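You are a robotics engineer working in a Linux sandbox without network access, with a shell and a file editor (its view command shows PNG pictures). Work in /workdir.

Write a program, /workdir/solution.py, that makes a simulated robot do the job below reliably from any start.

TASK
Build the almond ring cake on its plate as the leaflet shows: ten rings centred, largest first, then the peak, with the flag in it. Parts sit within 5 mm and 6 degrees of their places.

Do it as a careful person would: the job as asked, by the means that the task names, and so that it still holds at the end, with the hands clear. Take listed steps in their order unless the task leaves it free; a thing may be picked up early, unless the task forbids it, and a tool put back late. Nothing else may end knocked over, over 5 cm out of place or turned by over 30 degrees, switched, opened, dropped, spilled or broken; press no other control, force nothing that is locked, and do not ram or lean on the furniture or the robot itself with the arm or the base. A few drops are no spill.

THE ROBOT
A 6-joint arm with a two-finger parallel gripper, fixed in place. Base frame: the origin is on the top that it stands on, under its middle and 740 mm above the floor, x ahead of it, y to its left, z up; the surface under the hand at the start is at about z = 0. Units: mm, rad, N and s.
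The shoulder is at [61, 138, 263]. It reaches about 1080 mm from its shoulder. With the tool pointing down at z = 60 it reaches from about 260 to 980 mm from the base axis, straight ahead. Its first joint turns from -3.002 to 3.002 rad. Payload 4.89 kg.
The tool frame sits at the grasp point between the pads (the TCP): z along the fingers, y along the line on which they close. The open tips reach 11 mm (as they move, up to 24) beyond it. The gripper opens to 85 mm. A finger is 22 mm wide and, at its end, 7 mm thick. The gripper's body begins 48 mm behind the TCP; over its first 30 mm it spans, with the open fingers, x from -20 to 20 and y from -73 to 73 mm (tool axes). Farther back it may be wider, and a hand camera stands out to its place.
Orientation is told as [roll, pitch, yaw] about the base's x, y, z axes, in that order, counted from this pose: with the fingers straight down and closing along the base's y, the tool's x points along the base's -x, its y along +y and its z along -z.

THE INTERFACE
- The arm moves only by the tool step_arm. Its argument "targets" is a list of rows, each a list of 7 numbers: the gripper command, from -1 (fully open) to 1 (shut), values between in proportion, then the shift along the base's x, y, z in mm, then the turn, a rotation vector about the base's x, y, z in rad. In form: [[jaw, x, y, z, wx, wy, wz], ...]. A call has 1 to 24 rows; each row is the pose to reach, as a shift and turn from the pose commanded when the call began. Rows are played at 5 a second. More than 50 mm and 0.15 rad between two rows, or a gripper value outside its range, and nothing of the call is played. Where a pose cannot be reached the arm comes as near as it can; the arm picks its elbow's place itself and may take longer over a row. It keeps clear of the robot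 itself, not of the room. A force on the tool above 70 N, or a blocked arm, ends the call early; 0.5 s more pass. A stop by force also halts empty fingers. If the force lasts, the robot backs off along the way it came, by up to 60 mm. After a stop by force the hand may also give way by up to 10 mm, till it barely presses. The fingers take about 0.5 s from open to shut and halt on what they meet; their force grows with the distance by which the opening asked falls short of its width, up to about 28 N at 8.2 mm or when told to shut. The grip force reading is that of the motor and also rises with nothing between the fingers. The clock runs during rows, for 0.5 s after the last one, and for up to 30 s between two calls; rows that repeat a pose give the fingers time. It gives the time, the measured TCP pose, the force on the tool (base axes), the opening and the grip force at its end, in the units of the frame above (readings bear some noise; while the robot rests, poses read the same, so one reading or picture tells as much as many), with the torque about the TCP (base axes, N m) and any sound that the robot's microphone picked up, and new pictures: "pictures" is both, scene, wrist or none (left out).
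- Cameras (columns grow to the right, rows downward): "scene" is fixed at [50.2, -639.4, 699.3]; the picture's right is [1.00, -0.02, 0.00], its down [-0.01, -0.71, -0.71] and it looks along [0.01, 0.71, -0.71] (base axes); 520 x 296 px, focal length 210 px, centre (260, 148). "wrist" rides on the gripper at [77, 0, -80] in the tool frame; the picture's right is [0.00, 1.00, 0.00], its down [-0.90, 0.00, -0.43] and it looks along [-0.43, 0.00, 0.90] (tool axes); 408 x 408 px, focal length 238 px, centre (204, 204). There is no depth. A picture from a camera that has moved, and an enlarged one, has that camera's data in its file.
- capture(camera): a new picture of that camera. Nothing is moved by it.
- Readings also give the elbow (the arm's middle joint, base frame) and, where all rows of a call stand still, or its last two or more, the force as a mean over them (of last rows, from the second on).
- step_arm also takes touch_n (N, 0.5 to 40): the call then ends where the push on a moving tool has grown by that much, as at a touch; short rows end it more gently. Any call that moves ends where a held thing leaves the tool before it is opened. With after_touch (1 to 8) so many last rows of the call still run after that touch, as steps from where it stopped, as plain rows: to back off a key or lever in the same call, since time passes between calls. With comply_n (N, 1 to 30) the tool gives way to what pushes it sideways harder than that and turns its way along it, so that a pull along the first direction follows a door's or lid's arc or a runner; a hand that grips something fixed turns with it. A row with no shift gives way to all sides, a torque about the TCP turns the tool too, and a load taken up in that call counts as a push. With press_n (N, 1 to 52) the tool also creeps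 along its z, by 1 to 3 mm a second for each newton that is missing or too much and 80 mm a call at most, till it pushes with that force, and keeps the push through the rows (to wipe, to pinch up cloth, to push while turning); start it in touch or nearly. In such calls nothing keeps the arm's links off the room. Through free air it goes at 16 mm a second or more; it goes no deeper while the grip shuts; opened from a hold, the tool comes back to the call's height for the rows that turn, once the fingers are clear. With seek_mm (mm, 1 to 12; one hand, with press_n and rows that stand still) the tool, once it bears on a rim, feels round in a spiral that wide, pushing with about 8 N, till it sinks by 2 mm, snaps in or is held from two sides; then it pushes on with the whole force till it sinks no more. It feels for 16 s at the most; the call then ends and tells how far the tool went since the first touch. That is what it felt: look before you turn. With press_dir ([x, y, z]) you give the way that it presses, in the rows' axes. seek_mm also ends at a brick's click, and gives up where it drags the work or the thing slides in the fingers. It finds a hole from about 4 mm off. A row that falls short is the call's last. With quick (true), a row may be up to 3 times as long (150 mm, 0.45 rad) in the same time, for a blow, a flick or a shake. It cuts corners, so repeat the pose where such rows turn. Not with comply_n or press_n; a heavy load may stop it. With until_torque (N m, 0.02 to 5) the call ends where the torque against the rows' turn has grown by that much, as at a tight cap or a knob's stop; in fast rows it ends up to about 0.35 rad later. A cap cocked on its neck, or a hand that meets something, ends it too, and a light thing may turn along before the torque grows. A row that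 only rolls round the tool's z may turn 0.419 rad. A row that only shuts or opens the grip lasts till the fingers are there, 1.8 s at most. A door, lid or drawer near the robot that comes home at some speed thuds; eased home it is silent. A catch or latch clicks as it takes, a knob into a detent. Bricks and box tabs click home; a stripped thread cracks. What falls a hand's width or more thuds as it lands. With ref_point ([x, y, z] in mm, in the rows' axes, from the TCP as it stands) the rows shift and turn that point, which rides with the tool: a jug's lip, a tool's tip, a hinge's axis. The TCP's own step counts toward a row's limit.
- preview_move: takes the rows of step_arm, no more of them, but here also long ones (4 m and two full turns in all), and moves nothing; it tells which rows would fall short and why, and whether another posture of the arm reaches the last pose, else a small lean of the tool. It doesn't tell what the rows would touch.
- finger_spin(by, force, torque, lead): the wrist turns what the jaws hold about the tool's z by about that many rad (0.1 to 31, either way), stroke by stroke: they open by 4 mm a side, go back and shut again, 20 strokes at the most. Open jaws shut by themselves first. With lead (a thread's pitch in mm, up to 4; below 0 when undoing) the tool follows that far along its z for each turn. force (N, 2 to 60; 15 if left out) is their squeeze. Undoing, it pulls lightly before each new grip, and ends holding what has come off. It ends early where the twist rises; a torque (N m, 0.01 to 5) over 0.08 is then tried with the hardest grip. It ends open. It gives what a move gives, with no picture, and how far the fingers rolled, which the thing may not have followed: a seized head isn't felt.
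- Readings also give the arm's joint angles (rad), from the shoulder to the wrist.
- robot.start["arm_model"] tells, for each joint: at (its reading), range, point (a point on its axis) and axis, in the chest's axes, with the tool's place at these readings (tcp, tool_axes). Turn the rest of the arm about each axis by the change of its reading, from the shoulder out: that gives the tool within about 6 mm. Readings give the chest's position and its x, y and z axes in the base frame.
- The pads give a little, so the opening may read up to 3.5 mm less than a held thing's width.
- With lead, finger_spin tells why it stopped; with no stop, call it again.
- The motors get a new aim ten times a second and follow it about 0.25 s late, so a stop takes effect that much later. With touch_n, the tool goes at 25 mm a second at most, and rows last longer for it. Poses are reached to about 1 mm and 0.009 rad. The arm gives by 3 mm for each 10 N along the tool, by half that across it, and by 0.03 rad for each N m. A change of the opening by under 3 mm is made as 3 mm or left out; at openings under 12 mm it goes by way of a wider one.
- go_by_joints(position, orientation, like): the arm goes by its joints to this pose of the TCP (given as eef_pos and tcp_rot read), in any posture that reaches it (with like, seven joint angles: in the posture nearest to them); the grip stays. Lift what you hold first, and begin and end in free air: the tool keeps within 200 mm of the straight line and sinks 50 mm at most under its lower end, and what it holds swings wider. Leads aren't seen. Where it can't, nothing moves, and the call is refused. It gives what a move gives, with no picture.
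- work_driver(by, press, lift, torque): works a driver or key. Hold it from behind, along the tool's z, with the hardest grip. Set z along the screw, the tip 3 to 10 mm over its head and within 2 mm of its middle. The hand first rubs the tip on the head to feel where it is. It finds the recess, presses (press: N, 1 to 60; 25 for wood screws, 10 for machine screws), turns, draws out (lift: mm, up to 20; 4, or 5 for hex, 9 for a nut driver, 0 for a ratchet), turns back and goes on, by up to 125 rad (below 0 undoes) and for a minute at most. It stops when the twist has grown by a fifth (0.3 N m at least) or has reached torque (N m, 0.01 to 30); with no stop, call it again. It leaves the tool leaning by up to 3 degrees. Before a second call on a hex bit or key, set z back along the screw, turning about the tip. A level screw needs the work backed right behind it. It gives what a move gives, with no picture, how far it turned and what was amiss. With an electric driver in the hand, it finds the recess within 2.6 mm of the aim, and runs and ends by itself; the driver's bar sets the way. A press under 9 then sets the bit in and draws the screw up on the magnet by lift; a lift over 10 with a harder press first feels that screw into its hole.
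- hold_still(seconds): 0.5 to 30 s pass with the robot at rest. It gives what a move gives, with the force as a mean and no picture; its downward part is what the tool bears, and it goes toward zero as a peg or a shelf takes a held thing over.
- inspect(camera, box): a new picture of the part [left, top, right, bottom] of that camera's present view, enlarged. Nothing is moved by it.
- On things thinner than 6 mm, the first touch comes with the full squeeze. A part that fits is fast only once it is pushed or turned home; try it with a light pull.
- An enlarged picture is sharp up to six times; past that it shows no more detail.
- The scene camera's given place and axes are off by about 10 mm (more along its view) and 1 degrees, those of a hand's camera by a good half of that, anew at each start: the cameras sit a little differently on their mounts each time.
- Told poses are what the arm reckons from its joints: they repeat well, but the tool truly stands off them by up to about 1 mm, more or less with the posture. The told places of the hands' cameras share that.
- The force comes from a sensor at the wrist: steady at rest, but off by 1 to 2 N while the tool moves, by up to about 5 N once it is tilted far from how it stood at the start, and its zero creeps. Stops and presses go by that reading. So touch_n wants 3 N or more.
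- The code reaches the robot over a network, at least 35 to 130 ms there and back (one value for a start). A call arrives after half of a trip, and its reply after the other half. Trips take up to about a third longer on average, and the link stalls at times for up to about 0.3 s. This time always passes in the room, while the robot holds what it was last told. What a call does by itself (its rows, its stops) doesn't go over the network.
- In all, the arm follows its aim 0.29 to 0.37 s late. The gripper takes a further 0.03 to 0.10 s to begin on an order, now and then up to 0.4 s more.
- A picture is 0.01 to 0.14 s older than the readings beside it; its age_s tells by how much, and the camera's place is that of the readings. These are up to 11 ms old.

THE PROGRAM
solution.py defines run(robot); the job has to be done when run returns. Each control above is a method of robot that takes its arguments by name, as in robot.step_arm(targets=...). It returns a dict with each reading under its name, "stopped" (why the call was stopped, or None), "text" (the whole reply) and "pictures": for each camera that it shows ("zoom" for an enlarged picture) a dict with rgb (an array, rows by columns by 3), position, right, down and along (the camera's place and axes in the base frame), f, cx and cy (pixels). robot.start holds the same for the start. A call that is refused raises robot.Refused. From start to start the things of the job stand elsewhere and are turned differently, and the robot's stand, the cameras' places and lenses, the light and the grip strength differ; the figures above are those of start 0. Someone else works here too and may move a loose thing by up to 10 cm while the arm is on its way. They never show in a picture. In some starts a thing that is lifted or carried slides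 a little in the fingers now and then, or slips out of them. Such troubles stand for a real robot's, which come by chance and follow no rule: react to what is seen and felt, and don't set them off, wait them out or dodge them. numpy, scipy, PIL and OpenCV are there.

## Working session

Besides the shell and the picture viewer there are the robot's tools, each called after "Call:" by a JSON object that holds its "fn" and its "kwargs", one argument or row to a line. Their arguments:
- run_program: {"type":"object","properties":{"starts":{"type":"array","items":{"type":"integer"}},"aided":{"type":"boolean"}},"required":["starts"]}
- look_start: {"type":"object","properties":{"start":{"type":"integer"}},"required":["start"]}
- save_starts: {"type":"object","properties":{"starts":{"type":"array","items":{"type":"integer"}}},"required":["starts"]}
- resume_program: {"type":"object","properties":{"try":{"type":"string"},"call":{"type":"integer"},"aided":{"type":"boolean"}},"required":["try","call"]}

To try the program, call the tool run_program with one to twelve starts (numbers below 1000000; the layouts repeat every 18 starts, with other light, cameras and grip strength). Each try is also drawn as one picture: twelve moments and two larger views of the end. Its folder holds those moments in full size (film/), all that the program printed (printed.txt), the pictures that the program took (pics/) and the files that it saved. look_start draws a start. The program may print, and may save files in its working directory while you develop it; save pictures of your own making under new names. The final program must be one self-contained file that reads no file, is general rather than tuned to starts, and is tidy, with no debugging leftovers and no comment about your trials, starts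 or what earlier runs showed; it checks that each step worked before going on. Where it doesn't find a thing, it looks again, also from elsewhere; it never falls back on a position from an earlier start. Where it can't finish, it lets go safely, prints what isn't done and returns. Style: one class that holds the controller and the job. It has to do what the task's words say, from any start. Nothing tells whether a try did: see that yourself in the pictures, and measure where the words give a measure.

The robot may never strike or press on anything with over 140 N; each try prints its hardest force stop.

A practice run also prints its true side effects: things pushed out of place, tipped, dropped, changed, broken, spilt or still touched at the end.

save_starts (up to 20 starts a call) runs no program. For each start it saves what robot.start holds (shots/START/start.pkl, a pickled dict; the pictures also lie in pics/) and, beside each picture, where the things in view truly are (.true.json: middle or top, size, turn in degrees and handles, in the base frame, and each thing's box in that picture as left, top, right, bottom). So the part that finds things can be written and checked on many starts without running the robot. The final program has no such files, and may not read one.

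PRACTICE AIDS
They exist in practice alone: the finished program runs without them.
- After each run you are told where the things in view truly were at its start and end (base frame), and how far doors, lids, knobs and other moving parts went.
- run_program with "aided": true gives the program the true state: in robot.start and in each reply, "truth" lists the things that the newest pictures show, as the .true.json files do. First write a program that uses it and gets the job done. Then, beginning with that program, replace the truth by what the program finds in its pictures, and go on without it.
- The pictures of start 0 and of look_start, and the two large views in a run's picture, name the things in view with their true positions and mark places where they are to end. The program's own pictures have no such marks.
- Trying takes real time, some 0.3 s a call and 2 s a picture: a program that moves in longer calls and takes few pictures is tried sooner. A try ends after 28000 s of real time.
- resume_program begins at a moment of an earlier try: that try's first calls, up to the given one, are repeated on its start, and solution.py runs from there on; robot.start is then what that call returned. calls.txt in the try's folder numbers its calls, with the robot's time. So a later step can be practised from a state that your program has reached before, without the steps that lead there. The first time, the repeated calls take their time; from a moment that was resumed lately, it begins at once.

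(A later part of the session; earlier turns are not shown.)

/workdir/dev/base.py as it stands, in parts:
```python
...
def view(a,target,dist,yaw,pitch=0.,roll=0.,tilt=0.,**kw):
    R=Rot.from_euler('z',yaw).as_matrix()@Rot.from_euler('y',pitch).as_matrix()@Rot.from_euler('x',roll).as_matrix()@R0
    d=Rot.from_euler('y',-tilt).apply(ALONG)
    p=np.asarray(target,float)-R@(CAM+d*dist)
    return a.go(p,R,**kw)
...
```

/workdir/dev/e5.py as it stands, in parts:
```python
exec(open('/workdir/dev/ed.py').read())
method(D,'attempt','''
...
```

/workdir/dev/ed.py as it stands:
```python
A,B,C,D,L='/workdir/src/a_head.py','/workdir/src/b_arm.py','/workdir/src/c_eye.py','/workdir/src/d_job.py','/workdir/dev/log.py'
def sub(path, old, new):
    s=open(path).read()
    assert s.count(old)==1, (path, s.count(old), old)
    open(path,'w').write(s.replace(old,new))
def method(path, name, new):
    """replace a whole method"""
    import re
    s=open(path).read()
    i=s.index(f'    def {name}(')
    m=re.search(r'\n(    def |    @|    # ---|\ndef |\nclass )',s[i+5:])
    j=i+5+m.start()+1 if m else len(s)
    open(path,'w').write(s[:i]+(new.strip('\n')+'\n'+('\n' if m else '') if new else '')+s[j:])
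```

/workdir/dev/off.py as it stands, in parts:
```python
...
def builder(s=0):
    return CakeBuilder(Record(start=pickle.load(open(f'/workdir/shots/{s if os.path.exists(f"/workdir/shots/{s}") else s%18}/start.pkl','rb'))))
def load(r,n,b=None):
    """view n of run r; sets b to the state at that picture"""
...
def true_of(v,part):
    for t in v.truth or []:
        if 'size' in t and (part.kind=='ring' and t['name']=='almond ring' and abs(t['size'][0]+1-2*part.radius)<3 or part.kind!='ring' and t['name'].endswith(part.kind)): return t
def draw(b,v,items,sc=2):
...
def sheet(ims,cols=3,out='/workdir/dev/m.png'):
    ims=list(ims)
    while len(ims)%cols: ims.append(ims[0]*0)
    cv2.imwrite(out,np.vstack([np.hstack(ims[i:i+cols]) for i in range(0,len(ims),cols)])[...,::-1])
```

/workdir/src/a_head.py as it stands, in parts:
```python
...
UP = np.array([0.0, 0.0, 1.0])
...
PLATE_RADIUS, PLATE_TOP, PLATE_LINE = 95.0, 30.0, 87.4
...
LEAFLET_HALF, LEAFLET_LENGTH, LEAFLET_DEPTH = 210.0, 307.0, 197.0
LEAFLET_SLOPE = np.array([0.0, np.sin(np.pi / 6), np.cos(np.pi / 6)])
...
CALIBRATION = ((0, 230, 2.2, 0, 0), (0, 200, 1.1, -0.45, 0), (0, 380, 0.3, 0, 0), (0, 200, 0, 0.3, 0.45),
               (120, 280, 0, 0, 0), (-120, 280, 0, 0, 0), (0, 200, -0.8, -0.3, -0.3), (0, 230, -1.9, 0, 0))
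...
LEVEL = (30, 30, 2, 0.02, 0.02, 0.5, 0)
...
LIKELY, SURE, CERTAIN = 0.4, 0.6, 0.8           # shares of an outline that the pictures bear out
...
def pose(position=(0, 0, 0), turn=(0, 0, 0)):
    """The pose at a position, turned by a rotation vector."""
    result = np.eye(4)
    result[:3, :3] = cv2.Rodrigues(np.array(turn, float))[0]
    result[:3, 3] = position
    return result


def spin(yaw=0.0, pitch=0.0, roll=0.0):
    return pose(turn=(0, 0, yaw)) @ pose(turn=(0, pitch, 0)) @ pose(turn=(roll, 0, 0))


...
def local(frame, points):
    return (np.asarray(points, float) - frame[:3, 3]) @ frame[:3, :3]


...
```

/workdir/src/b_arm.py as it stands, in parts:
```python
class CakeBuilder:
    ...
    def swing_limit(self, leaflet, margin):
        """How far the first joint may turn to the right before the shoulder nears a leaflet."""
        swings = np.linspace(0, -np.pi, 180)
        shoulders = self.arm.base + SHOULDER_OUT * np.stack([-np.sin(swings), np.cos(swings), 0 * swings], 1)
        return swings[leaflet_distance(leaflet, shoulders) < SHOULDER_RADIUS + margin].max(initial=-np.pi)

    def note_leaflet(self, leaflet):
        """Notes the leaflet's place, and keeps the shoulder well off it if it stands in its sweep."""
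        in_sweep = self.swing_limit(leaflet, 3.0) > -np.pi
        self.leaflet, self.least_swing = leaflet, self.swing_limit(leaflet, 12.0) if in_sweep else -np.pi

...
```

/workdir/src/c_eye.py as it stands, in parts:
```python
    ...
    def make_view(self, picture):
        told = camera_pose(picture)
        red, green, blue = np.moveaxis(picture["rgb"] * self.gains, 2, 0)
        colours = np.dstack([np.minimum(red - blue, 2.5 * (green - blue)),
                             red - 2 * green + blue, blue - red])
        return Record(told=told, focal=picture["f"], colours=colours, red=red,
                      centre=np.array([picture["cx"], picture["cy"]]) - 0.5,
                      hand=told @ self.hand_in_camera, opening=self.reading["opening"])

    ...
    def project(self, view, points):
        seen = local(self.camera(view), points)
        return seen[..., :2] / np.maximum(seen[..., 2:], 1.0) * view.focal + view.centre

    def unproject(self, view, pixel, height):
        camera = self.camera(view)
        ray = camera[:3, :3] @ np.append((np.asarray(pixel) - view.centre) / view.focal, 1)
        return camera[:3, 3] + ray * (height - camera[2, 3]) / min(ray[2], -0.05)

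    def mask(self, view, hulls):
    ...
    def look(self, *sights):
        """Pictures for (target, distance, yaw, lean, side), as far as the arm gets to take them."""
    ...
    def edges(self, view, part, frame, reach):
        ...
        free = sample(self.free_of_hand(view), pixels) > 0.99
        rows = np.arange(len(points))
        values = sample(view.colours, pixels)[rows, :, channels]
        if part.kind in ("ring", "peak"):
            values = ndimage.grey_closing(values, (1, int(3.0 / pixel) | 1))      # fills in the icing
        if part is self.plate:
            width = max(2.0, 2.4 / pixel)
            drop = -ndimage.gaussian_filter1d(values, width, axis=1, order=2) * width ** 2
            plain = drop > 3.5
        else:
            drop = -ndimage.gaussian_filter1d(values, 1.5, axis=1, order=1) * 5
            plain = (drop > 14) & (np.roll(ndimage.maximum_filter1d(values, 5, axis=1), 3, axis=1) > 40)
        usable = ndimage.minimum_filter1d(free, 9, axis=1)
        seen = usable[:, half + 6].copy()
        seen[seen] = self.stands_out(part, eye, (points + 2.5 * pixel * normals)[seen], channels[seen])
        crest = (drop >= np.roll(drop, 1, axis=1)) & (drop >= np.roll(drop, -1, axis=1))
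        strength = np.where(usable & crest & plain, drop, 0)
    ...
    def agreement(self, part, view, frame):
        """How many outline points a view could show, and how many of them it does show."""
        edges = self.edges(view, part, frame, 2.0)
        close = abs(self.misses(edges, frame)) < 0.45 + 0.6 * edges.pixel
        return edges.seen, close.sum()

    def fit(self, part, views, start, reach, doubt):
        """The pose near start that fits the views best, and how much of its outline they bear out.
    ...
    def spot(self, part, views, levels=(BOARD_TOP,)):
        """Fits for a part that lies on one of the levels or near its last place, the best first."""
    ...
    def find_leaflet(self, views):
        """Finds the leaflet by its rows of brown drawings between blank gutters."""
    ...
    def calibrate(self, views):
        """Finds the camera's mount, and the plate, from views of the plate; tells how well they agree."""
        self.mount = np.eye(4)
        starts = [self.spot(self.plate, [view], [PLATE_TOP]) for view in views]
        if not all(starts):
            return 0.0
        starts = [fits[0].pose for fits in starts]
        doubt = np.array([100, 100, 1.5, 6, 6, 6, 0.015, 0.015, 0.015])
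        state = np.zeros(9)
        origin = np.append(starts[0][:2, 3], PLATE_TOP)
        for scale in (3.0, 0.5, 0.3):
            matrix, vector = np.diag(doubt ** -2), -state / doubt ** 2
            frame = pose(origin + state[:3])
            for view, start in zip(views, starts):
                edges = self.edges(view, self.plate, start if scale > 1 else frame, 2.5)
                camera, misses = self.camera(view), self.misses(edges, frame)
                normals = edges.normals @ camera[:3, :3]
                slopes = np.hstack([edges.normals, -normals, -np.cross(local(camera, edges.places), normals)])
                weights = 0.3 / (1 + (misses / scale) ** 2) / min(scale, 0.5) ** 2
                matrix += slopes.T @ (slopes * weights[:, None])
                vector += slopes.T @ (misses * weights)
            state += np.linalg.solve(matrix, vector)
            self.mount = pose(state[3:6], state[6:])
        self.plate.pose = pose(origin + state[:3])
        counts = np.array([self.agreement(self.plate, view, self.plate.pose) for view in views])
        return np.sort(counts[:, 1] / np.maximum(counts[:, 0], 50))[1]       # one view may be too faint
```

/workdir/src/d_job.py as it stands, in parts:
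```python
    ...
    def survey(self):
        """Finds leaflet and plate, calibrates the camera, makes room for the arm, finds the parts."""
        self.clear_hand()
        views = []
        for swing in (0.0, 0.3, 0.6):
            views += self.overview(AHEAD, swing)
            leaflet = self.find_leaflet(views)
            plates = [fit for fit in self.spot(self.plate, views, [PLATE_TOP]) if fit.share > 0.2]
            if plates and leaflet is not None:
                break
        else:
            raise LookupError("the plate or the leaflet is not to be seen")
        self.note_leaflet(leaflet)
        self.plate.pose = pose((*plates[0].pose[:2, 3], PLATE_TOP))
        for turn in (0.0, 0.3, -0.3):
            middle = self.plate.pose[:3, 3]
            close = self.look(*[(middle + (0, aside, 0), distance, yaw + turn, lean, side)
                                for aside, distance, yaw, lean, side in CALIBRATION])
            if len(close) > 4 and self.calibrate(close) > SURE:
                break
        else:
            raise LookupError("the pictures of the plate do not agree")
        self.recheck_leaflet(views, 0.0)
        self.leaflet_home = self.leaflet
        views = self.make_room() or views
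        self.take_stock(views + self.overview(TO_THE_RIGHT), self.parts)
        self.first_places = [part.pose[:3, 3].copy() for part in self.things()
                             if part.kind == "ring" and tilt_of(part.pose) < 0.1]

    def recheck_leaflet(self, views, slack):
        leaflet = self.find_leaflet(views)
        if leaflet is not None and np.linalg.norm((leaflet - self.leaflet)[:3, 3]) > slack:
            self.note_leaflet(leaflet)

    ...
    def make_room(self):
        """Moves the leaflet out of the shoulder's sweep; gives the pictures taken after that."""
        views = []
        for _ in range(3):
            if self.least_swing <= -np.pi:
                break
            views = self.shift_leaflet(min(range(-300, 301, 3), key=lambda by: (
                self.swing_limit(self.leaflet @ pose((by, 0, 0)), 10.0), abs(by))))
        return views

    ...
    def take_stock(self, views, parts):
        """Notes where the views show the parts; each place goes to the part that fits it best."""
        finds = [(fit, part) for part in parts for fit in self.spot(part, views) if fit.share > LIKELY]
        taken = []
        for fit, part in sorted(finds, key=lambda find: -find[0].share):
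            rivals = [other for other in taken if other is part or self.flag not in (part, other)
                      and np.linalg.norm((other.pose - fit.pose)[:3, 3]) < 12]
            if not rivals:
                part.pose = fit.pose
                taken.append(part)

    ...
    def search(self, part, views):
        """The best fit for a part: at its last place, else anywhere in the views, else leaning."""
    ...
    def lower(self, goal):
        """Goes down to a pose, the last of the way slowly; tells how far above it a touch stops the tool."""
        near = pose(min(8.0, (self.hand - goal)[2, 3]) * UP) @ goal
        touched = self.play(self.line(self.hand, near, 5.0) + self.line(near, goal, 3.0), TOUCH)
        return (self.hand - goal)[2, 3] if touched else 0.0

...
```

```bash
cd /workdir; cat > dev/t1.py <<'E'
exec(open('/workdir/dev/off.py').read())
from multiprocessing import Pool
def true_leaflet(t):
    F=spin(np.radians(t['yaw'])); F[:3,3]=np.array(t['centre'])-F[:3,:3]@[0,96.5,133]; return F
def one(d):
    r=os.path.basename(d)
    try:
        b,v=load(r,1); vs=[load(r,n,b)[1] for n in (1,2,3,4)]
        L=[t for v in vs for t in v.truth or [] if 'leaflet' in t['name']]
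        if not L: return None
        F=true_leaflet(L[0]); b.mount=np.eye(4); b.leaflet=None; b.plate.pose=None
        E=b.find_leaflet(vs)
        pl=b.spot(b.plate,vs,[PLATE_TOP])
        ed=pose(LEAFLET_LENGTH * LEAFLET_SLOPE) @ spin(0, 0, -np.pi / 6)
        e0=local(F@ed,(E@ed)[:3,3])
        b.mount=load(r,14)[0].mount; E=b.find_leaflet(vs); e1=local(F@ed,(E@ed)[:3,3])
        return f"{r} uncal {e0} cal {e1} plate {[round(f.share,2) for f in pl[:3]]}"
    except Exception as e: return f"{r} {e!r}"[:80]
ds=sorted(glob.glob('/workdir/runs/034_*')+glob.glob('/workdir/runs/031_*')+glob.glob('/workdir/runs/027_*'))
with Pool(4) as p:
    for l in p.map(one,ds): print(l)
E
nproc; time python dev/t1.py 2>&1 | sed 's/np.float64//g'
```

```text
2
027_start1 uncal [ 1.7 -3.8 -2.2] cal [ 1.7 -3.8 -2.2] plate [(0.86), (0.73), (0.73)]
027_start10 uncal [-2.9  4.4  2.5] cal [-2.4 -4.2 -2.4] plate [(0.51), (0.51), (0.5)]
027_start11 uncal [-10.   -5.2  -3. ] cal [ 1.9 -1.1 -0.6] plate [(0.67), (0.67), (0.29)]
027_start12 uncal [ 2.8 -6.4 -3.7] cal [-5.  -1.3 -0.7] plate [(0.76)]
027_start2 uncal [ 1.2 -5.8 -3.4] cal [-4.  -1.8 -1. ] plate [(0.72), (0.72), (0.72)]
027_start3 uncal [  6.6 -12.2  -7.1] cal [ 2.1 -7.6 -4.4] plate [(0.71), (0.44), (0.17)]
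031_start21 uncal [  6.6 -12.2  -7.1] cal [-2.3 -2.9 -1.7] plate [(0.54), (0.4), (0.08)]
031_start28 uncal [ 7.5 -3.7 -2.1] cal [-2.4 -4.2 -2.4] plate [(1.0), (1.0)]
031_start29 uncal [-0.1 -5.7 -3.3] cal [ 1.9 -1.1 -0.6] plate [(0.82), (0.22)]
031_start32 uncal [-2.2  1.6  0.9] cal [ 0.7 -7.2 -4.1] plate [(0.78), (0.76), (0.17)]
034_start15 uncal [ 7.5 -3.7 -2.1] cal [ 7.5 -3.7 -2.1] plate [(0.87)]
034_start16 uncal [-5.2 -3.2 -1.8] cal [-2.  -3.4 -2. ] plate [(1.0), (0.25)]
034_start17 FileNotFoundError(2, 'No such file or directory')
034_start31 uncal [ 0.3 -3.7 -2.1] cal [ 0.3 -3.7 -2.1] plate [(0.93), (0.93), (0.16)]
034_start4 uncal [ 0.3 -4.4 -2.5] cal [ 0.3 -4.4 -2.5] plate [(0.82), (0.81), (0.17)]
034_start5 uncal [-1.3 -7.5 -4.4] cal [ 3.3 -3.  -1.7] plate [(0.77), (0.77)]
034_start6 uncal [-5.7  1.5  0.9] cal [-0.7 -2.8 -1.6] plate [(0.84), (0.81), (0.19)]
034_start7 uncal [-8.7 -2.9 -1.7] cal [-8.7 -2.9 -1.7] plate [(0.2), (0.2)]
034_start8 uncal [-4.9  0.7  0.4] cal [ 3.3 -3.3 -1.9] plate [(0.69), (0.14), (0.14)]
034_start9 uncal [-3.4 -3.  -1.8] cal [-3.4 -3.  -1.8] plate [(0.7), (0.7), (0.29)]
real	0m17.865s
user	0m32.959s
sys	0m1.416s
```

```bash
cd /workdir; cat > dev/e1.py <<'E'
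exec(open('/workdir/dev/ed.py').read())
sub(B,'self.swing_limit(leaflet, 3.0) > -np.pi','self.swing_limit(leaflet, 5.0) > -np.pi')
sub(D,'''        for turn in (0.0, 0.3, -0.3):
            middle = self.plate.pose[:3, 3]
            close = self.look(*[(middle + (0, aside, 0), distance, yaw + turn, lean, side)
                                for aside, distance, yaw, lean, side in CALIBRATION])
            if len(close) > 4 and self.calibrate(close) > SURE:
                break
        else:
            raise LookupError("the pictures of the plate do not agree")
        self.recheck_leaflet(views, 0.0)
        self.leaflet_home = self.leaflet
        views = self.make_room() or views
''','''        well_measured = self.measure_plate(0.0) > 6
        self.recheck_leaflet(views, 0.0)
        self.leaflet_home = self.leaflet
        views = self.make_room() or views
        if not (well_measured or any(self.measure_plate(turn) for turn in (0.0, 0.3, -0.3))):
            raise LookupError("the pictures of the plate do not agree")
''')
sub(D,'''    def recheck_leaflet(self''','''    def measure_plate(self, turn):
        """Calibrates the camera on the plate; tells from how many views, or zero if they disagree."""
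        views = self.look(*[(self.plate.pose[:3, 3] + (0, aside, 0), distance, yaw + turn, lean, side)
                            for aside, distance, yaw, lean, side in CALIBRATION])
        if len(views) > 4 and self.calibrate(views) > SURE:
            return len(views)
        self.mount = np.eye(4)
        return 0

    def recheck_leaflet(self''')
sub(D,'pose((by, 0, 0)), 10.0)','pose((by, 0, 0)), 12.0)')
E
python dev/e1.py
cat > dev/t1.py <<'E'
import sys
src=''.join(open(f'/workdir/src/{n}.py').read() for n in ('a_head','b_arm','c_eye','d_job'))
off=open('/workdir/dev/off.py').read().split('\n',2)
k,th=sys.argv[1],sys.argv[2]
src=src.replace('blue - red])',f'blue - {k} * red])').replace('drop > 3.5',f'drop > {th}')
exec(off[0]); exec(src); exec(off[2])
from multiprocessing import Pool
def one(d):
    r=os.path.basename(d)
    b,v=load(r,1); vs=[load(r,n,b)[1] for n in (1,2,3,4)]
    P=[t for v in vs for t in v.truth or [] if 'plate' in t['name']][0]
    b.mount=np.eye(4); b.leaflet=None; b.plate.pose=None
    pl=b.spot(b.plate,vs,[PLATE_TOP])
    good=[f.share for f in pl if np.linalg.norm(f.pose[:2,3]-P['centre'][:2])<20]; bad=[f.share for f in pl if np.linalg.norm(f.pose[:2,3]-P['centre'][:2])>=20]
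    f0=9 if r=='034_start7' else 5
    vs=[load(r,n,b)[1] for n in range(f0,f0+8)]; b.calibrate(vs)
    c=np.array([b.agreement(b.plate,v,b.plate.pose) for v in vs])
    return f"{r[9:]}: {max(good,default=0):.2f}/{max(bad,default=0):.2f} {(c[:,1]/c[:,0]).min():.2f} {b.mount[2,3]:.1f} {b.plate.pose[2,3]:.1f}"
ds=sorted(glob.glob('/workdir/runs/034_*')+glob.glob('/workdir/runs/031_*'))
with Pool(2) as p: print(k,th,' | '.join(p.map(one,ds)))
E
for a in "1 3.5" "1 2.0" "1.3 3.5" "1.3 5"; do python dev/t1.py $a; done
```

```text
1 3.5 21: 0.54/0.00 1.00 4.4 29.7 | 28: 1.00/0.00 1.00 -9.1 29.6 | 29: 0.82/0.22 0.86 -7.7 30.2 | 32: 0.78/0.17 1.00 -5.8 30.3 | 15: 0.87/0.00 1.00 -3.4 30.6 | 16: 1.00/0.00 1.00 0.9 30.9 | 17: 0.94/0.00 1.00 -16.0 30.0 | 31: 0.93/0.16 1.00 4.5 30.1 | 4: 0.82/0.17 0.91 -1.5 30.0 | 5: 0.77/0.00 0.99 -3.2 30.1 | 6: 0.84/0.00 1.00 -16.0 29.9 | 7: 0.20/0.00 0.47 9.9 29.9 | 8: 0.69/0.14 1.00 -2.7 30.4 | 9: 0.70/0.00 1.00 -9.1 30.5
1 2.0 21: 0.69/0.00 1.00 4.4 29.7 | 28: 1.00/0.00 1.00 -9.1 29.6 | 29: 0.82/0.25 0.86 -7.7 30.2 | 32: 0.76/0.19 1.00 -5.8 30.3 | 15: 0.87/0.00 1.00 -3.4 30.6 | 16: 1.00/0.00 1.00 0.9 30.9 | 17: 0.94/0.00 0.33 -2.1 23.4 | 31: 0.93/0.19 1.00 4.5 30.1 | 4: 0.84/0.18 0.91 -1.5 30.0 | 5: 0.79/0.00 0.99 -3.2 30.1 | 6: 0.84/0.00 1.00 -15.8 29.7 | 7: 0.68/0.00 0.91 9.9 29.9 | 8: 0.70/0.20 1.00 -2.7 30.4 | 9: 0.70/0.00 1.00 -9.1 30.5
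1.3 3.5 21: 0.70/0.00 1.00 4.4 29.7 | 28: 1.00/0.28 1.00 -9.1 29.6 | 29: 1.00/0.32 1.00 -7.8 30.3 | 32: 0.77/0.00 1.00 -5.8 30.3 | 15: 0.89/0.20 1.00 -3.4 30.6 | 16: 1.00/0.00 1.00 0.9 30.9 | 17: 0.95/0.00 0.14 -5.4 28.6 | 31: 1.00/0.18 1.00 4.5 30.2 | 4: 0.88/0.00 1.00 -1.5 30.1 | 5: 0.79/0.25 1.00 -3.2 30.1 | 6: 0.86/0.00 0.11 0.3 22.7 | 7: 1.00/0.00 1.00 9.9 30.0 | 8: 0.71/0.24 1.00 -2.7 30.4 | 9: 0.70/0.23 1.00 -9.1 30.5
1.3 5 21: 0.70/0.00 1.00 4.4 29.7 | 28: 1.00/0.23 1.00 -9.1 29.6 | 29: 1.00/0.26 1.00 -7.8 30.3 | 32: 0.77/0.00 1.00 -5.8 30.3 | 15: 0.89/0.16 1.00 -3.4 30.6 | 16: 1.00/0.00 1.00 0.9 30.9 | 17: 0.95/0.00 1.00 -16.0 30.1 | 31: 1.00/0.16 1.00 4.5 30.2 | 4: 0.88/0.00 1.00 -1.5 30.1 | 5: 0.79/0.22 1.00 -3.2 30.1 | 6: 0.86/0.00 0.13 -7.9 25.8 | 7: 1.00/0.00 1.00 9.9 30.0 | 8: 0.71/0.21 1.00 -2.7 30.4 | 9: 0.70/0.20 1.00 -9.1 30.5
```

```bash
cd /workdir; cat > dev/e1.py <<'E'
exec(open('/workdir/dev/ed.py').read())
sub(C,'red - 2 * green + blue, blue - red])','red - 2 * green + blue, blue - 1.3 * red])')
sub(C,'drop > 3.5','drop > 4.5')
sub(C,'''starts = [self.spot(self.plate, [view], [PLATE_TOP]) for view in views]''','''starts = [self.spot(self.plate, [view], PLATE_TOP + np.arange(-24, 25, 8)) for view in views]''')
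sub(C,'[100, 100, 1.5, 6, 6, 6, 0.015','[100, 100, 1.5, 6, 6, 10, 0.015')
sub(D,'if fit.share > 0.2]','if fit.share > LIKELY]')
E
python dev/e1.py
cat > dev/t1.py <<'E'
exec(open('/workdir/dev/off.py').read())
from multiprocessing import Pool
def one(d):
    r=os.path.basename(d); out=r[9:]+':'
    for off in ((0,0,0,0,0),(8,-8,10,0.015,0),(-8,8,-10,0,-0.015)):
        b,v=load(r,1); vs=[load(r,n,b)[1] for n in (1,2,3,4)]
        E=pose(off[:3],(*off[3:],0))
        for v in vs: v.told=v.told@E
        P=[t for v in vs for t in v.truth or [] if 'plate' in t['name']][0]
        b.mount=np.eye(4); b.leaflet=None; b.plate.pose=None
        pl=b.spot(b.plate,vs,[PLATE_TOP])
        good=[f.share for f in pl if np.linalg.norm(f.pose[:2,3]-P['centre'][:2])<25]; bad=[f.share for f in pl if np.linalg.norm(f.pose[:2,3]-P['centre'][:2])>=25]
        f0=9 if r=='034_start7' else 5
        vs=[load(r,n,b)[1] for n in range(f0,f0+8)]
        for v in vs: v.told=v.told@E
        t=time.time(); s=b.calibrate(vs)
        out+=f" | {max(good,default=0):.2f}/{max(bad,default=0):.2f} {s:.2f} {(E@b.mount)[2,3]:.1f} {b.plate.pose[2,3]:.1f}"
    return out+f" {time.time()-t:.0f}s"
ds=sorted(glob.glob('/workdir/runs/034_*')+glob.glob('/workdir/runs/031_*'))
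with Pool(2) as p: print('\n'.join(p.map(one,ds)))
E
python dev/t1.py
```

```text
21: | 0.70/0.00 0.16 6.9 23.5 | 0.46/0.70 1.00 4.4 29.8 | 0.71/0.00 0.00 -20.4 29.8 1s
28: | 1.00/0.24 1.00 -9.1 29.6 | 0.67/0.00 1.00 -9.1 29.6 | 0.71/0.24 0.17 -5.3 24.9 1s
29: | 1.00/0.28 1.00 -7.8 30.3 | 0.63/0.22 1.00 -7.8 30.3 | 0.64/0.51 0.10 -12.0 29.8 1s
32: | 0.77/0.00 1.00 -5.8 30.3 | 0.66/0.00 1.00 -5.8 30.3 | 0.66/0.12 0.09 -11.4 29.1 1s
15: | 0.89/0.16 1.00 -3.4 30.6 | 0.70/0.00 1.00 -3.4 30.6 | 0.69/0.22 0.15 -15.5 32.7 1s
16: | 1.00/0.00 1.00 0.9 30.9 | 1.00/0.16 1.00 0.9 30.9 | 1.00/0.26 0.07 -21.2 30.8 1s
17: | 0.95/0.00 1.00 -16.1 30.1 | 0.68/0.00 1.00 -16.1 30.1 | 0.69/0.00 1.00 -16.1 30.1 1s
31: | 1.00/0.16 1.00 4.5 30.2 | 0.66/0.30 1.00 4.5 30.2 | 0.67/0.00 0.00 -19.9 30.4 1s
4: | 0.88/0.00 1.00 -1.5 30.1 | 0.75/0.00 1.00 -1.5 30.1 | 0.67/0.14 0.10 -12.7 30.9 1s
5: | 0.79/0.22 1.00 -3.2 30.1 | 0.74/0.00 1.00 -3.2 30.1 | 0.70/0.00 0.02 -14.2 32.4 1s
6: | 0.86/0.00 1.00 -16.0 29.9 | 0.39/0.00 1.00 -16.0 29.9 | 1.00/0.00 1.00 -16.0 29.9 1s
7: | 1.00/0.00 1.00 9.9 30.0 | 0.68/0.00 0.41 11.7 27.8 | 0.67/0.00 0.10 -3.9 32.5 1s
8: | 0.71/0.22 1.00 -2.7 30.4 | 0.67/0.00 1.00 -2.7 30.4 | 0.66/0.00 0.09 -8.3 27.2 1s
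9: | 0.70/0.20 1.00 -9.1 30.5 | 0.68/0.20 1.00 -9.1 30.5 | 0.69/0.23 0.15 -6.9 27.0 1s
```

```bash
cd /workdir; cat > dev/e1.py <<'E'
exec(open('/workdir/dev/ed.py').read())
sub(C,'''        starts = [fits[0].pose for fits in starts]
''','''        origin = np.append(starts[0][0].pose[:2, 3], PLATE_TOP)
        starts = [np.linalg.inv(view.told) @ fits[0].pose for view, fits in zip(views, starts)]
''')
sub(C,'''        origin = np.append(starts[0][:2, 3], PLATE_TOP)
        for scale in (3.0, 0.5, 0.3):''','''        for scale in (10.0, 3.0, 1.5, 0.5, 0.3):''')
sub(C,'''                edges = self.edges(view, self.plate, start if scale > 1 else frame, 2.5)
                camera, misses = self.camera(view), self.misses(edges, frame)
                normals = edges.normals @ camera[:3, :3]
''','''                camera = self.camera(view)
                edges = self.edges(view, self.plate, camera @ start if scale > 1 else frame, 2.5)
                misses, normals = self.misses(edges, frame), edges.normals @ camera[:3, :3]
''')
E
python dev/e1.py; python dev/t1.py
```

```text
21: | 0.70/0.00 1.00 4.4 29.7 | 0.46/0.70 1.00 4.4 29.7 | 0.71/0.00 0.23 -33.4 30.4 1s
28: | 1.00/0.24 1.00 -9.1 29.6 | 0.67/0.00 1.00 -9.1 29.6 | 0.71/0.24 1.00 -9.1 29.6 1s
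29: | 1.00/0.28 1.00 -7.8 30.3 | 0.63/0.22 1.00 -7.8 30.3 | 0.64/0.51 1.00 -7.7 30.2 1s
32: | 0.77/0.00 1.00 -5.8 30.3 | 0.66/0.00 1.00 -5.8 30.3 | 0.66/0.12 1.00 -5.8 30.3 1s
15: | 0.89/0.16 1.00 -3.4 30.6 | 0.70/0.00 1.00 -3.4 30.6 | 0.69/0.22 1.00 -3.4 30.7 1s
16: | 1.00/0.00 1.00 0.9 30.9 | 1.00/0.16 1.00 0.9 30.9 | 1.00/0.26 0.27 -38.5 32.4 1s
17: | 0.95/0.00 1.00 -16.1 30.1 | 0.68/0.00 1.00 -16.1 30.1 | 0.69/0.00 1.00 -16.1 30.1 1s
31: | 1.00/0.16 1.00 4.5 30.2 | 0.66/0.30 1.00 4.5 30.2 | 0.67/0.00 0.27 -33.7 31.6 1s
4: | 0.88/0.00 1.00 -1.5 30.1 | 0.75/0.00 1.00 -1.5 30.1 | 0.67/0.14 1.00 -1.6 30.2 1s
5: | 0.79/0.22 1.00 -3.2 30.1 | 0.74/0.00 1.00 -3.2 30.1 | 0.70/0.00 1.00 -3.2 30.1 1s
6: | 0.86/0.00 1.00 -16.0 29.9 | 0.39/0.00 1.00 -16.0 29.9 | 1.00/0.00 1.00 -16.0 29.9 1s
7: | 1.00/0.00 1.00 9.9 30.0 | 0.68/0.00 1.00 9.9 30.0 | 0.67/0.00 1.00 9.9 30.0 1s
8: | 0.71/0.22 1.00 -2.7 30.4 | 0.67/0.00 1.00 -2.7 30.4 | 0.66/0.00 1.00 -2.7 30.4 1s
9: | 0.70/0.20 1.00 -9.1 30.5 | 0.68/0.20 1.00 -9.1 30.5 | 0.69/0.23 1.00 -9.1 30.5 1s
```

```bash
cd /workdir; cat > dev/e1.py <<'E'
exec(open('/workdir/dev/ed.py').read())
sub(C,'''        origin = np.append(starts[0][0].pose[:2, 3], PLATE_TOP)
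        starts = [np.linalg.inv(view.told) @ fits[0].pose for view, fits in zip(views, starts)]
''','''        # The plate's thin inner line looks like the broad one of a plate that stands lower.
        starts = [max(fits, key=lambda fit: fit.share + fit.pose[2, 3] / 200).pose for fits in starts]
        origin = np.append(starts[0][:2, 3], PLATE_TOP)
        starts = [np.linalg.inv(view.told) @ start for view, start in zip(views, starts)]
''')
E
python dev/e1.py; python dev/t1.py
cat > dev/t2.py <<'E'
exec(open('/workdir/dev/off.py').read())
import re
ims=[]
for r in sorted(glob.glob('/workdir/runs/034_*')):
    r=os.path.basename(r)
    for line in open(f'/workdir/runs/{r}/log.txt'):
        if 'look peak' in line and float(line.split('share ')[1][:4])<0.75:
            print(r,line[:110].strip())
            n=int(re.search(r' p(\d+)',line).group(1))
            for k in (n-1,n):
                b,v=load(r,k); t=true_of(v,b.peak)
                F=pose(np.array(t['centre'])-12.5*UP); f=b.fit(b.peak,[v],F,3.,LEVEL)
                im=draw(b,v,[(b.peak,f.pose)],4); u=(b.project(v,t['centre'])+.5)*4
                im=cv2.getRectSubPix(im,(330,330),(float(u[0]),float(u[1])))
                cv2.putText(im,f'{r[9:]}:{k} {f.share:.2f}',(3,16),0,0.55,(0,0,255),2); ims.append(im)
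sheet(ims[:10],5)
E
python dev/t2.py
```

```text
21: | 0.70/0.00 1.00 4.4 29.7 | 0.46/0.70 1.00 4.4 29.7 | 0.71/0.00 1.00 4.4 29.7 1s
28: | 1.00/0.24 1.00 -9.1 29.6 | 0.67/0.00 1.00 -9.1 29.6 | 0.71/0.24 1.00 -9.1 29.6 1s
29: | 1.00/0.28 1.00 -7.8 30.3 | 0.63/0.22 1.00 -7.8 30.3 | 0.64/0.51 1.00 -7.8 30.3 1s
32: | 0.77/0.00 1.00 -5.8 30.3 | 0.66/0.00 1.00 -5.8 30.3 | 0.66/0.12 1.00 -5.8 30.3 1s
15: | 0.89/0.16 1.00 -3.4 30.6 | 0.70/0.00 1.00 -3.4 30.6 | 0.69/0.22 1.00 -3.4 30.6 1s
16: | 1.00/0.00 1.00 0.9 30.9 | 1.00/0.16 1.00 0.9 30.9 | 1.00/0.26 1.00 0.9 30.9 1s
17: | 0.95/0.00 1.00 -16.1 30.1 | 0.68/0.00 1.00 -16.1 30.1 | 0.69/0.00 1.00 -16.1 30.1 1s
31: | 1.00/0.16 1.00 4.5 30.2 | 0.66/0.30 1.00 4.5 30.2 | 0.67/0.00 1.00 4.5 30.2 1s
4: | 0.88/0.00 1.00 -1.5 30.1 | 0.75/0.00 1.00 -1.5 30.1 | 0.67/0.14 1.00 -1.5 30.1 1s
5: | 0.79/0.22 1.00 -3.2 30.1 | 0.74/0.00 1.00 -3.2 30.1 | 0.70/0.00 1.00 -3.2 30.1 1s
6: | 0.86/0.00 1.00 -16.0 29.9 | 0.39/0.00 1.00 -16.0 29.9 | 1.00/0.00 1.00 -16.0 29.9 1s
7: | 1.00/0.00 1.00 9.9 30.0 | 0.68/0.00 1.00 9.9 30.0 | 0.67/0.00 1.00 9.9 30.0 1s
8: | 0.71/0.22 1.00 -2.7 30.4 | 0.67/0.00 1.00 -2.7 30.4 | 0.66/0.00 1.00 -2.7 30.4 1s
9: | 0.70/0.20 1.00 -9.1 30.5 | 0.68/0.20 1.00 -9.1 30.5 | 0.69/0.23 1.00 -9.1 30.5 1s
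034_start15 [599s p109 c306] look peak n38 share 0.74/176 [710.7 251.2  20.3] t1.6 err[-0.3  0.2 -0.7] T0 seat-off
034_start16 [759s p133 c370] look peak n42 share 0.73/176 [865.  216.5  21.3] t0.8 err[-0.  -0.5  0.3] T0 seat-off
034_start5 [589s p107 c307] look peak n35 share 0.72/176 [727.4 240.6  19.7] t0.9 err[-0.6  0.6 -1.3] T0 seat-off
034_start6 [611s p112 c316] look peak n35 share 0.67/176 [675.1 215.2  19.5] t1.9 err[ 0.1 -0.8 -1.5] T0 seat-off
```

View /workdir/dev/m.png

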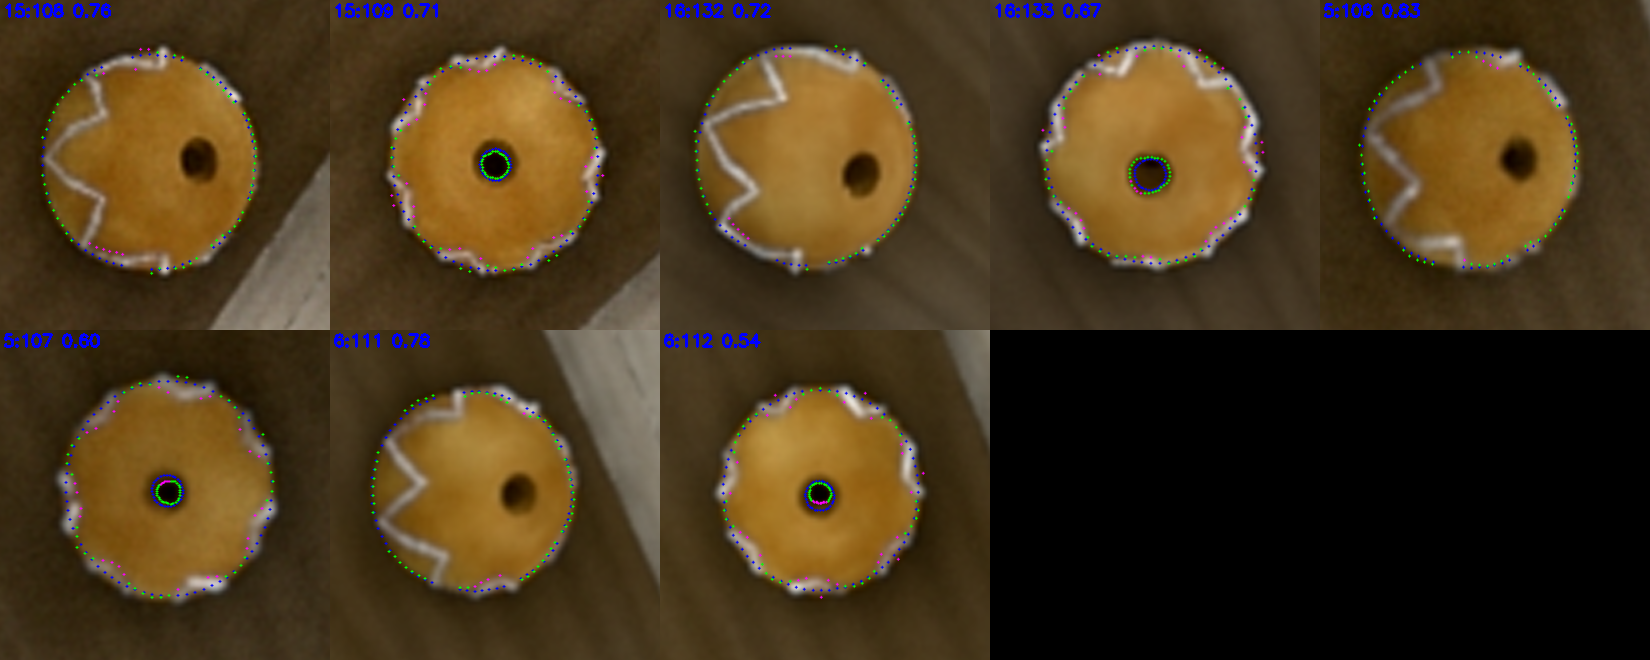

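```bash
cd /workdir; cat > dev/e1.py <<'E'
exec(open('/workdir/dev/ed.py').read())
sub(C,'''        close = abs(self.misses(edges, frame)) < 0.45 + 0.6 * edges.pixel
        return edges.seen, close.sum()''','''        slack = 0.6 * edges.pixel + (0.9 if part is self.peak else 0.45)      # icing frays the peak's outline
        return edges.seen, (abs(self.misses(edges, frame)) < slack).sum()''')
E
python dev/e1.py
cat > dev/st.py <<'E'
import re,glob,sys,collections,numpy as np
S=collections.defaultdict(list); F=[]; H=[]
for d in sorted(glob.glob(f'/workdir/runs/{int(sys.argv[1]):03d}_*')):
    for l in open(d+'/log.txt'):
        m=re.search(r'look (.*?) n\d+ share ([\d.]+)/(\d+)',l)
        if m: S[(m.group(1).split()[0],'seat' if 'seat-off [' in l else 'loose')].append(float(m.group(2)))
        m=re.search(r'squeeze w([\d.]+) .*\[(.*)\]',l)
        if m and m.group(1)!='13.0': F.append((float(m.group(1)),[float(x) for x in m.group(2).split(',')]))
        m=re.search(r'hover (\w+) ([\d.]+)/',l)
        if m: H.append(float(m.group(2)))
print(' | '.join(f"{k[0]} {k[1]} {np.sort(v)[:3].tolist()} med {np.median(v):.2f}" for k,v in S.items()))
print('max force',np.sort([max(f) for w,f in F])[-12:],'final',np.sort([f[-1] for w,f in F])[:4],'tries',np.bincount([len(f) for w,f in F]))
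print('hover',np.sort(H)[:16])
E
python dev/st.py 34; grep -h -B8 "look 80 mm" runs/034_start5/log.txt | tail -8 | cut -c1-170; grep -h "inspect 12" -A1 runs/034_*/log.txt | grep offs | cut -d']' -f2; grep -h -B3 "flag has slid" runs/034_start16/log.txt | cut -c1-170
```

```text
140 loose [0.82, 0.86, 0.86] med 0.88 | 140 seat [0.83, 0.86, 0.88] med 0.90 | 130 loose [0.84, 0.85, 0.86] med 0.87 | 130 seat [0.87, 0.91, 0.91] med 0.92 | 120 loose [0.82, 0.83, 0.84] med 0.85 | 120 seat [0.64, 0.67, 0.9] med 0.90 | 110 loose [0.83, 0.83, 0.84] med 0.85 | 110 seat [0.83, 0.85, 0.94] med 0.94 | 100 loose [0.83, 0.84, 0.85] med 0.86 | 100 seat [0.94, 0.95, 0.97] med 0.97 | 90 loose [0.82, 0.83, 0.83] med 0.84 | 90 seat [0.79, 0.94, 0.96] med 0.97 | 80 loose [0.81, 0.81, 0.83] med 0.84 | 80 seat [0.72, 0.79, 0.93] med 0.95 | 70 loose [0.8, 0.8, 0.81] med 0.82 | 70 seat [0.83, 0.85, 0.86] med 0.92 | 60 loose [0.79, 0.8, 0.81] med 0.82 | 60 seat [0.77, 0.82, 0.9] med 0.93 | 50 loose [0.74, 0.79, 0.8] med 0.81 | 50 seat [0.66, 0.87, 0.91] med 0.93 | peak loose [0.67, 0.72, 0.73] med 0.75 | peak seat [0.79, 0.81, 0.83] med 0.85 | flag loose [0.97, 0.98, 0.99] med 1.00 | flag seat [0.28, 0.31, 0.56] med 0.83
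max force [ 8.   8.3  8.5  8.6  8.7  9.   9.2  9.8 10.2 10.4 10.6 12.8] final [3.1 4.5 4.5 4.5] tries [ 0 50 17 13  7  5  3]
hover [0.37 0.46 0.5  0.57 0.65 0.68 0.69 0.72 0.72 0.73 0.73 0.73 0.74 0.74
 0.75 0.75]
[378s p67 c192] look 90 mm ring n1 share 0.94/269 [556.2  19.6 118.1] t0.4 err[0.2 0.6 0.1] T0 seat-off [-0.5  0.6 -0. ]
[386s p69 c196] look 80 mm ring n1 share 0.81/288 [774.2 174.5  15.2] t0.2 err[ 0.2  0.5 -0.8] T0 seat-off 
[386s p69 c196]   grip 80 mm ring cost 0.0 angles [ 0.9  0.  -0.2 -0.9] room 48
[391s p70 c199]   lower left 0.0 [0.  0.2 0.2] F [-0.6, 0.0, 0.1] 
[395s p70 c202]   squeeze w19.8 asked 17.2 19.5 [3.3, 6.5]
[399s p71 c205]   hold same n1 share 0.85/71 [684.8  92.7  47.6] t0.5 err[-0.2 -0.3 -0.4] T0 | was 0.3 err[-0.6 -0.4 -0.9] T0 F 6.2
[403s p72 c207]   hover same 0.86/597 [556.7  19.1 156.3] t0.2 err[-0.3  0.1 -0.7] T0
[418s p75 c215] look 80 mm ring n1 share 0.79/190 [556.4  19.9 133.9] t0.3 err[ 0.4  0.9 -0.1] T0 seat-off [-0.2  0.9 -0.2]
    offs 0.5 0.6 1.2 0.9 0.5 0.5 1.6 1.9 1.0 1.1 1.0 2.1
    offs 0.4 0.6 1.2 0.8 0.5 0.8 1.0 1.9 1.0 1.1 1.2 1.9
    offs 1.0 0.6 2.6 0.8 1.1 0.4 0.6 0.3 1.5 2.0 1.0 1.5
    offs 0.8 1.2 1.2 0.6 0.4 1.5 0.4 0.7 0.6 0.6 1.0 1.5
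    offs 0.9 0.2 0.6 0.6 1.3 0.8 0.9 0.3 0.7 0.4 0.8 0.8
    offs 1.0 0.6 0.2 0.3 0.3 0.2 0.7 0.5 1.4 0.6 0.9 1.6
    offs 1.1 0.8 0.9 1.2 0.7 0.5 0.6 0.8 1.2 1.3 0.5 0.5
    offs 0.6 2.6 3.1 1.5 0.7 0.8 0.3 0.7 1.2 1.3 1.0 1.4
[885s p155 c429]   squeeze w13.0 asked 7.0 12.7 [27.1]
[887s p156 c431]   hold SLID [ 1.4 -0.  -1. ] 0deg n1 share 0.97/97 [ 541.1 -252.    46. ] t90.7 err[ 0.1 -1.   2. ] T90 | was 90.6 err[-0.4 -0.1  0.9] T90 F 27.5
[900s p157 c435]   hover SLID 0.57/803 [585.6 -42.4 259.3] t0.1 err[ 0.6 -1.4  5.3] T0
Trying again: the flag has slid in the fingers.
```

```bash
cd /workdir; cat > dev/t1.py <<'E'
exec(open('/workdir/dev/off.py').read())
last=None
for n in range(72,137):
    st=pickle.load(open(f'/workdir/runs/034_start5/v{n:03d}.pkl','rb'))
    v=Record(truth=st['truth']); b=globals().get('b') or builder(5)
    row=[(true_of(v,p) or {}).get('centre') for p in b.parts[5:9]]
    if row[1] and (last is None or np.abs(np.array(row[1])-last).max()>1): print(n,st['held'],row); last=row[1]
E
python dev/t1.py; sed -n '/look 80 mm/,/look 50 mm/p' runs/034_start5/log.txt | tail -16 | cut -c1-160; grep -A1 "inspect 12" runs/034_start5/log.txt
for d in runs/034_*; do grep -h squeeze $d/log.txt | grep -v w13 | sed 's/.*squeeze //; s/asked //' | grep ",\|\[[7-9]" | tr '\n' '|'; echo; done
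```

```text
72 80 mm ring [[556.0, 19.0, 118.0], [557.0, 19.0, 157.0], [469.0, -147.0, 16.0], [345.0, -123.0, 16.0]]
73 None [[556.0, 19.0, 118.0], [556.0, 19.0, 134.0], [469.0, -147.0, 16.0], [345.0, -123.0, 16.0]]
81 None [[556.0, 19.0, 118.0], [558.0, 15.0, 134.0], [555.0, 25.0, 150.0], [345.0, -123.0, 16.0]]
[442s p80 c228]   hover same 0.84/676 [556.8  18.9 172.2] t0.3 err[-0.2 -0.1 -0.8] T1
[458s p83 c236] look 70 mm ring n63 share 0.83/161 [554.5  25.2 150.2] t0.3 err[-0.5  0.2  0.2] T0 seat-off [-2.1  6.2  0.1]
[458s p83 c236]   grip 70 mm ring cost 0.2 angles [-12.9   0.1   0.3   2.9] room 40
[468s p84 c239]   lower left 0.0 [ 0.5  0.3 -0.4] F [-0.7, 0.4, -0.3] 
[479s p84 c248]   squeeze w70.0 asked 63.9 66.3 [2.2, 3.3, 4.3, 4.3, 4.9]
[483s p85 c251]   hold same n1 share 0.98/124 [698.6  19.1 181.4] t0.6 err[ 0.6  0.1 -0.6] T0 | was 0.7 err[ 0.6 -0.1 -0.3] T0 F 5.1
[486s p86 c253]   hover same 0.96/461 [557.1  18.9 172.3] t0.1 err[ 0.1 -0.1  0.3] T1
[502s p89 c261] look 70 mm ring n1 share 0.85/152 [556.7  19.3 149.5] t0.1 err[-0.3  0.3 -0.5] T0 seat-off [ 0.1  0.3 -0.6]
[514s p91 c266] look 60 mm ring n33 share 0.79/43 [518.1  -1.7  32.8] t16.8 err[173.1 121.3  16.8] T0 seat-off 
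[514s p91 c266]   grip 60 mm ring cost 0.6 angles [-48.   11.3  -0.9   2.8] room 40
[520s p92 c269]   lower left 0.0 [0.2 0.  0.1] F [-1.0, 1.2, 0.2] 
[521s p92 c270]   squeeze w60.0 asked 56.6 58.9 [5.8]
[525s p93 c273]   hold same n1 share 0.87/127 [460.1 -77.9  46.3] t1.4 err[ 0.1  0.1 -0.7] T0 | was 0.5 err[-0.5  0.5 -0.8] T0 F 5.6
[529s p94 c275]   hover same 0.76/433 [556.7  18.7 187.9] t0.3 err[-0.3  0.7 -1.1] T1
[544s p97 c283] look 60 mm ring n1 share 0.77/152 [557.2  18.8 165.7] t0.1 err[-0.8  0.8 -0.3] T0 seat-off [ 0.6 -0.3 -0.4]
[552s p99 c287] look 50 mm ring n35 share 0.74/278 [726.6  82.   15.8] t6.5 err[-0.4  1.  -0.2] T0 seat-off 
[753s p132 c379] inspect 12 -> 12 0.83/390 0.85/89 0.66/71 0.45/66 0.52/62 0.59/56 0.49/84 0.44/81 0.60/81 0.51/77 0.48/92 0.59/246
[753s p132 c379]    offs 0.9 0.2 0.6 0.6 1.3 0.8 0.9 0.3 0.7 0.4 0.8 0.8
w18.2 15.5 16.8 [3.1, 5.7]|w18.3 17.3 18.5 [7.2, 7.5, 4.5]|w18.9 17.4 18.7 [7.1, 5.1]|w19.8 17.5 18.7 [8.0, 2.3, 5.9]|w70.0 65.1 65.5 [0.9, 4.2, 7.1, 4.8]|w50.0 46.0 48.0 [3.7, 5.5]|
w18.2 16.5 17.9 [8.6, 4.1, 8.3, 2.8, 6.1]|w18.4 15.7 17.2 [9.0, 0.5, 8.7, 1.6, 5.3]|w18.9 17.7 18.7 [8.3, 3.5, 7.8, 4.7]|w60.0 53.1 54.3 [0.6, 0.1, 4.2, 6.8]|

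w18.3 16.9 18.9 [9.2, 4.1, 7.7, 3.8, 6.6]|w18.4 17.2 18.4 [7.8, 5.0]|w18.6 17.2 18.9 [7.2, 6.2]|w18.9 16.8 18.4 [3.9, 7.4, 3.9, 7.1, 6.8]|w50.0 46.0 47.6 [3.9, 6.1]|
w18.2 17.7 18.4 [10.4, 4.6]|w18.3 15.9 17.6 [4.0, 7.9, 4.2, 7.1, 4.0, 5.8]|w18.4 16.5 18.1 [7.3, 4.1, 7.0]|w18.6 16.7 18.4 [7.0]|w18.9 17.0 18.4 [7.0]|w50.0 45.4 46.4 [4.0, 3.5, 5.4]|w38.0 33.6 34.8 [4.1, 4.1, 6.0]|
w18.3 15.9 18.3 [4.2, 6.1]|w18.4 16.1 18.7 [4.4, 6.7]|w18.6 16.3 18.7 [4.3, 5.8]|w18.9 16.5 18.3 [4.0, 4.5]|w19.3 16.3 18.7 [3.8, 4.1, 5.9]|w19.8 17.2 19.5 [3.3, 6.5]|w70.0 63.9 66.3 [2.2, 3.3, 4.3, 4.3, 4.9]|
w18.3 16.6 18.8 [8.7, 3.5, 5.6]|w18.3 16.6 18.4 [8.0, 4.1, 6.9]|w19.3 17.2 18.8 [3.5, 7.4, 5.9]|w60.0 55.8 57.1 [4.3, 4.4, 5.5]|

w18.3 15.7 17.6 [3.4, 5.1]|w18.6 15.9 18.0 [2.9, 4.7]|w18.6 16.0 18.0 [3.2, 5.2]|w70.0 66.1 68.4 [4.2, 4.7]|w50.0 44.6 46.8 [2.3, 3.9, 4.3, 7.0]|
w18.2 16.5 18.0 [10.2, 2.8, 4.4, 9.4, 2.6, 6.5]|w18.3 17.9 18.8 [12.8, 0.1, 9.6, 3.9, 8.9, 3.1]|w18.3 16.9 18.0 [10.6, 2.6, 6.3]|w18.4 16.3 17.6 [9.8, 0.0, 5.2]|w19.3 16.9 18.4 [7.9, 2.2, 4.7]|w19.8 18.2 19.6 [7.1, 8.5, 2.5, 6.2]|w70.0 63.7 64.8 [4.4, 0.1, 2.4, 4.5]|w60.0 57.1 58.8 [7.4, 5.8]|w38.0 32.1 33.6 [0.5, 4.2, 4.1, 5.9]|
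```

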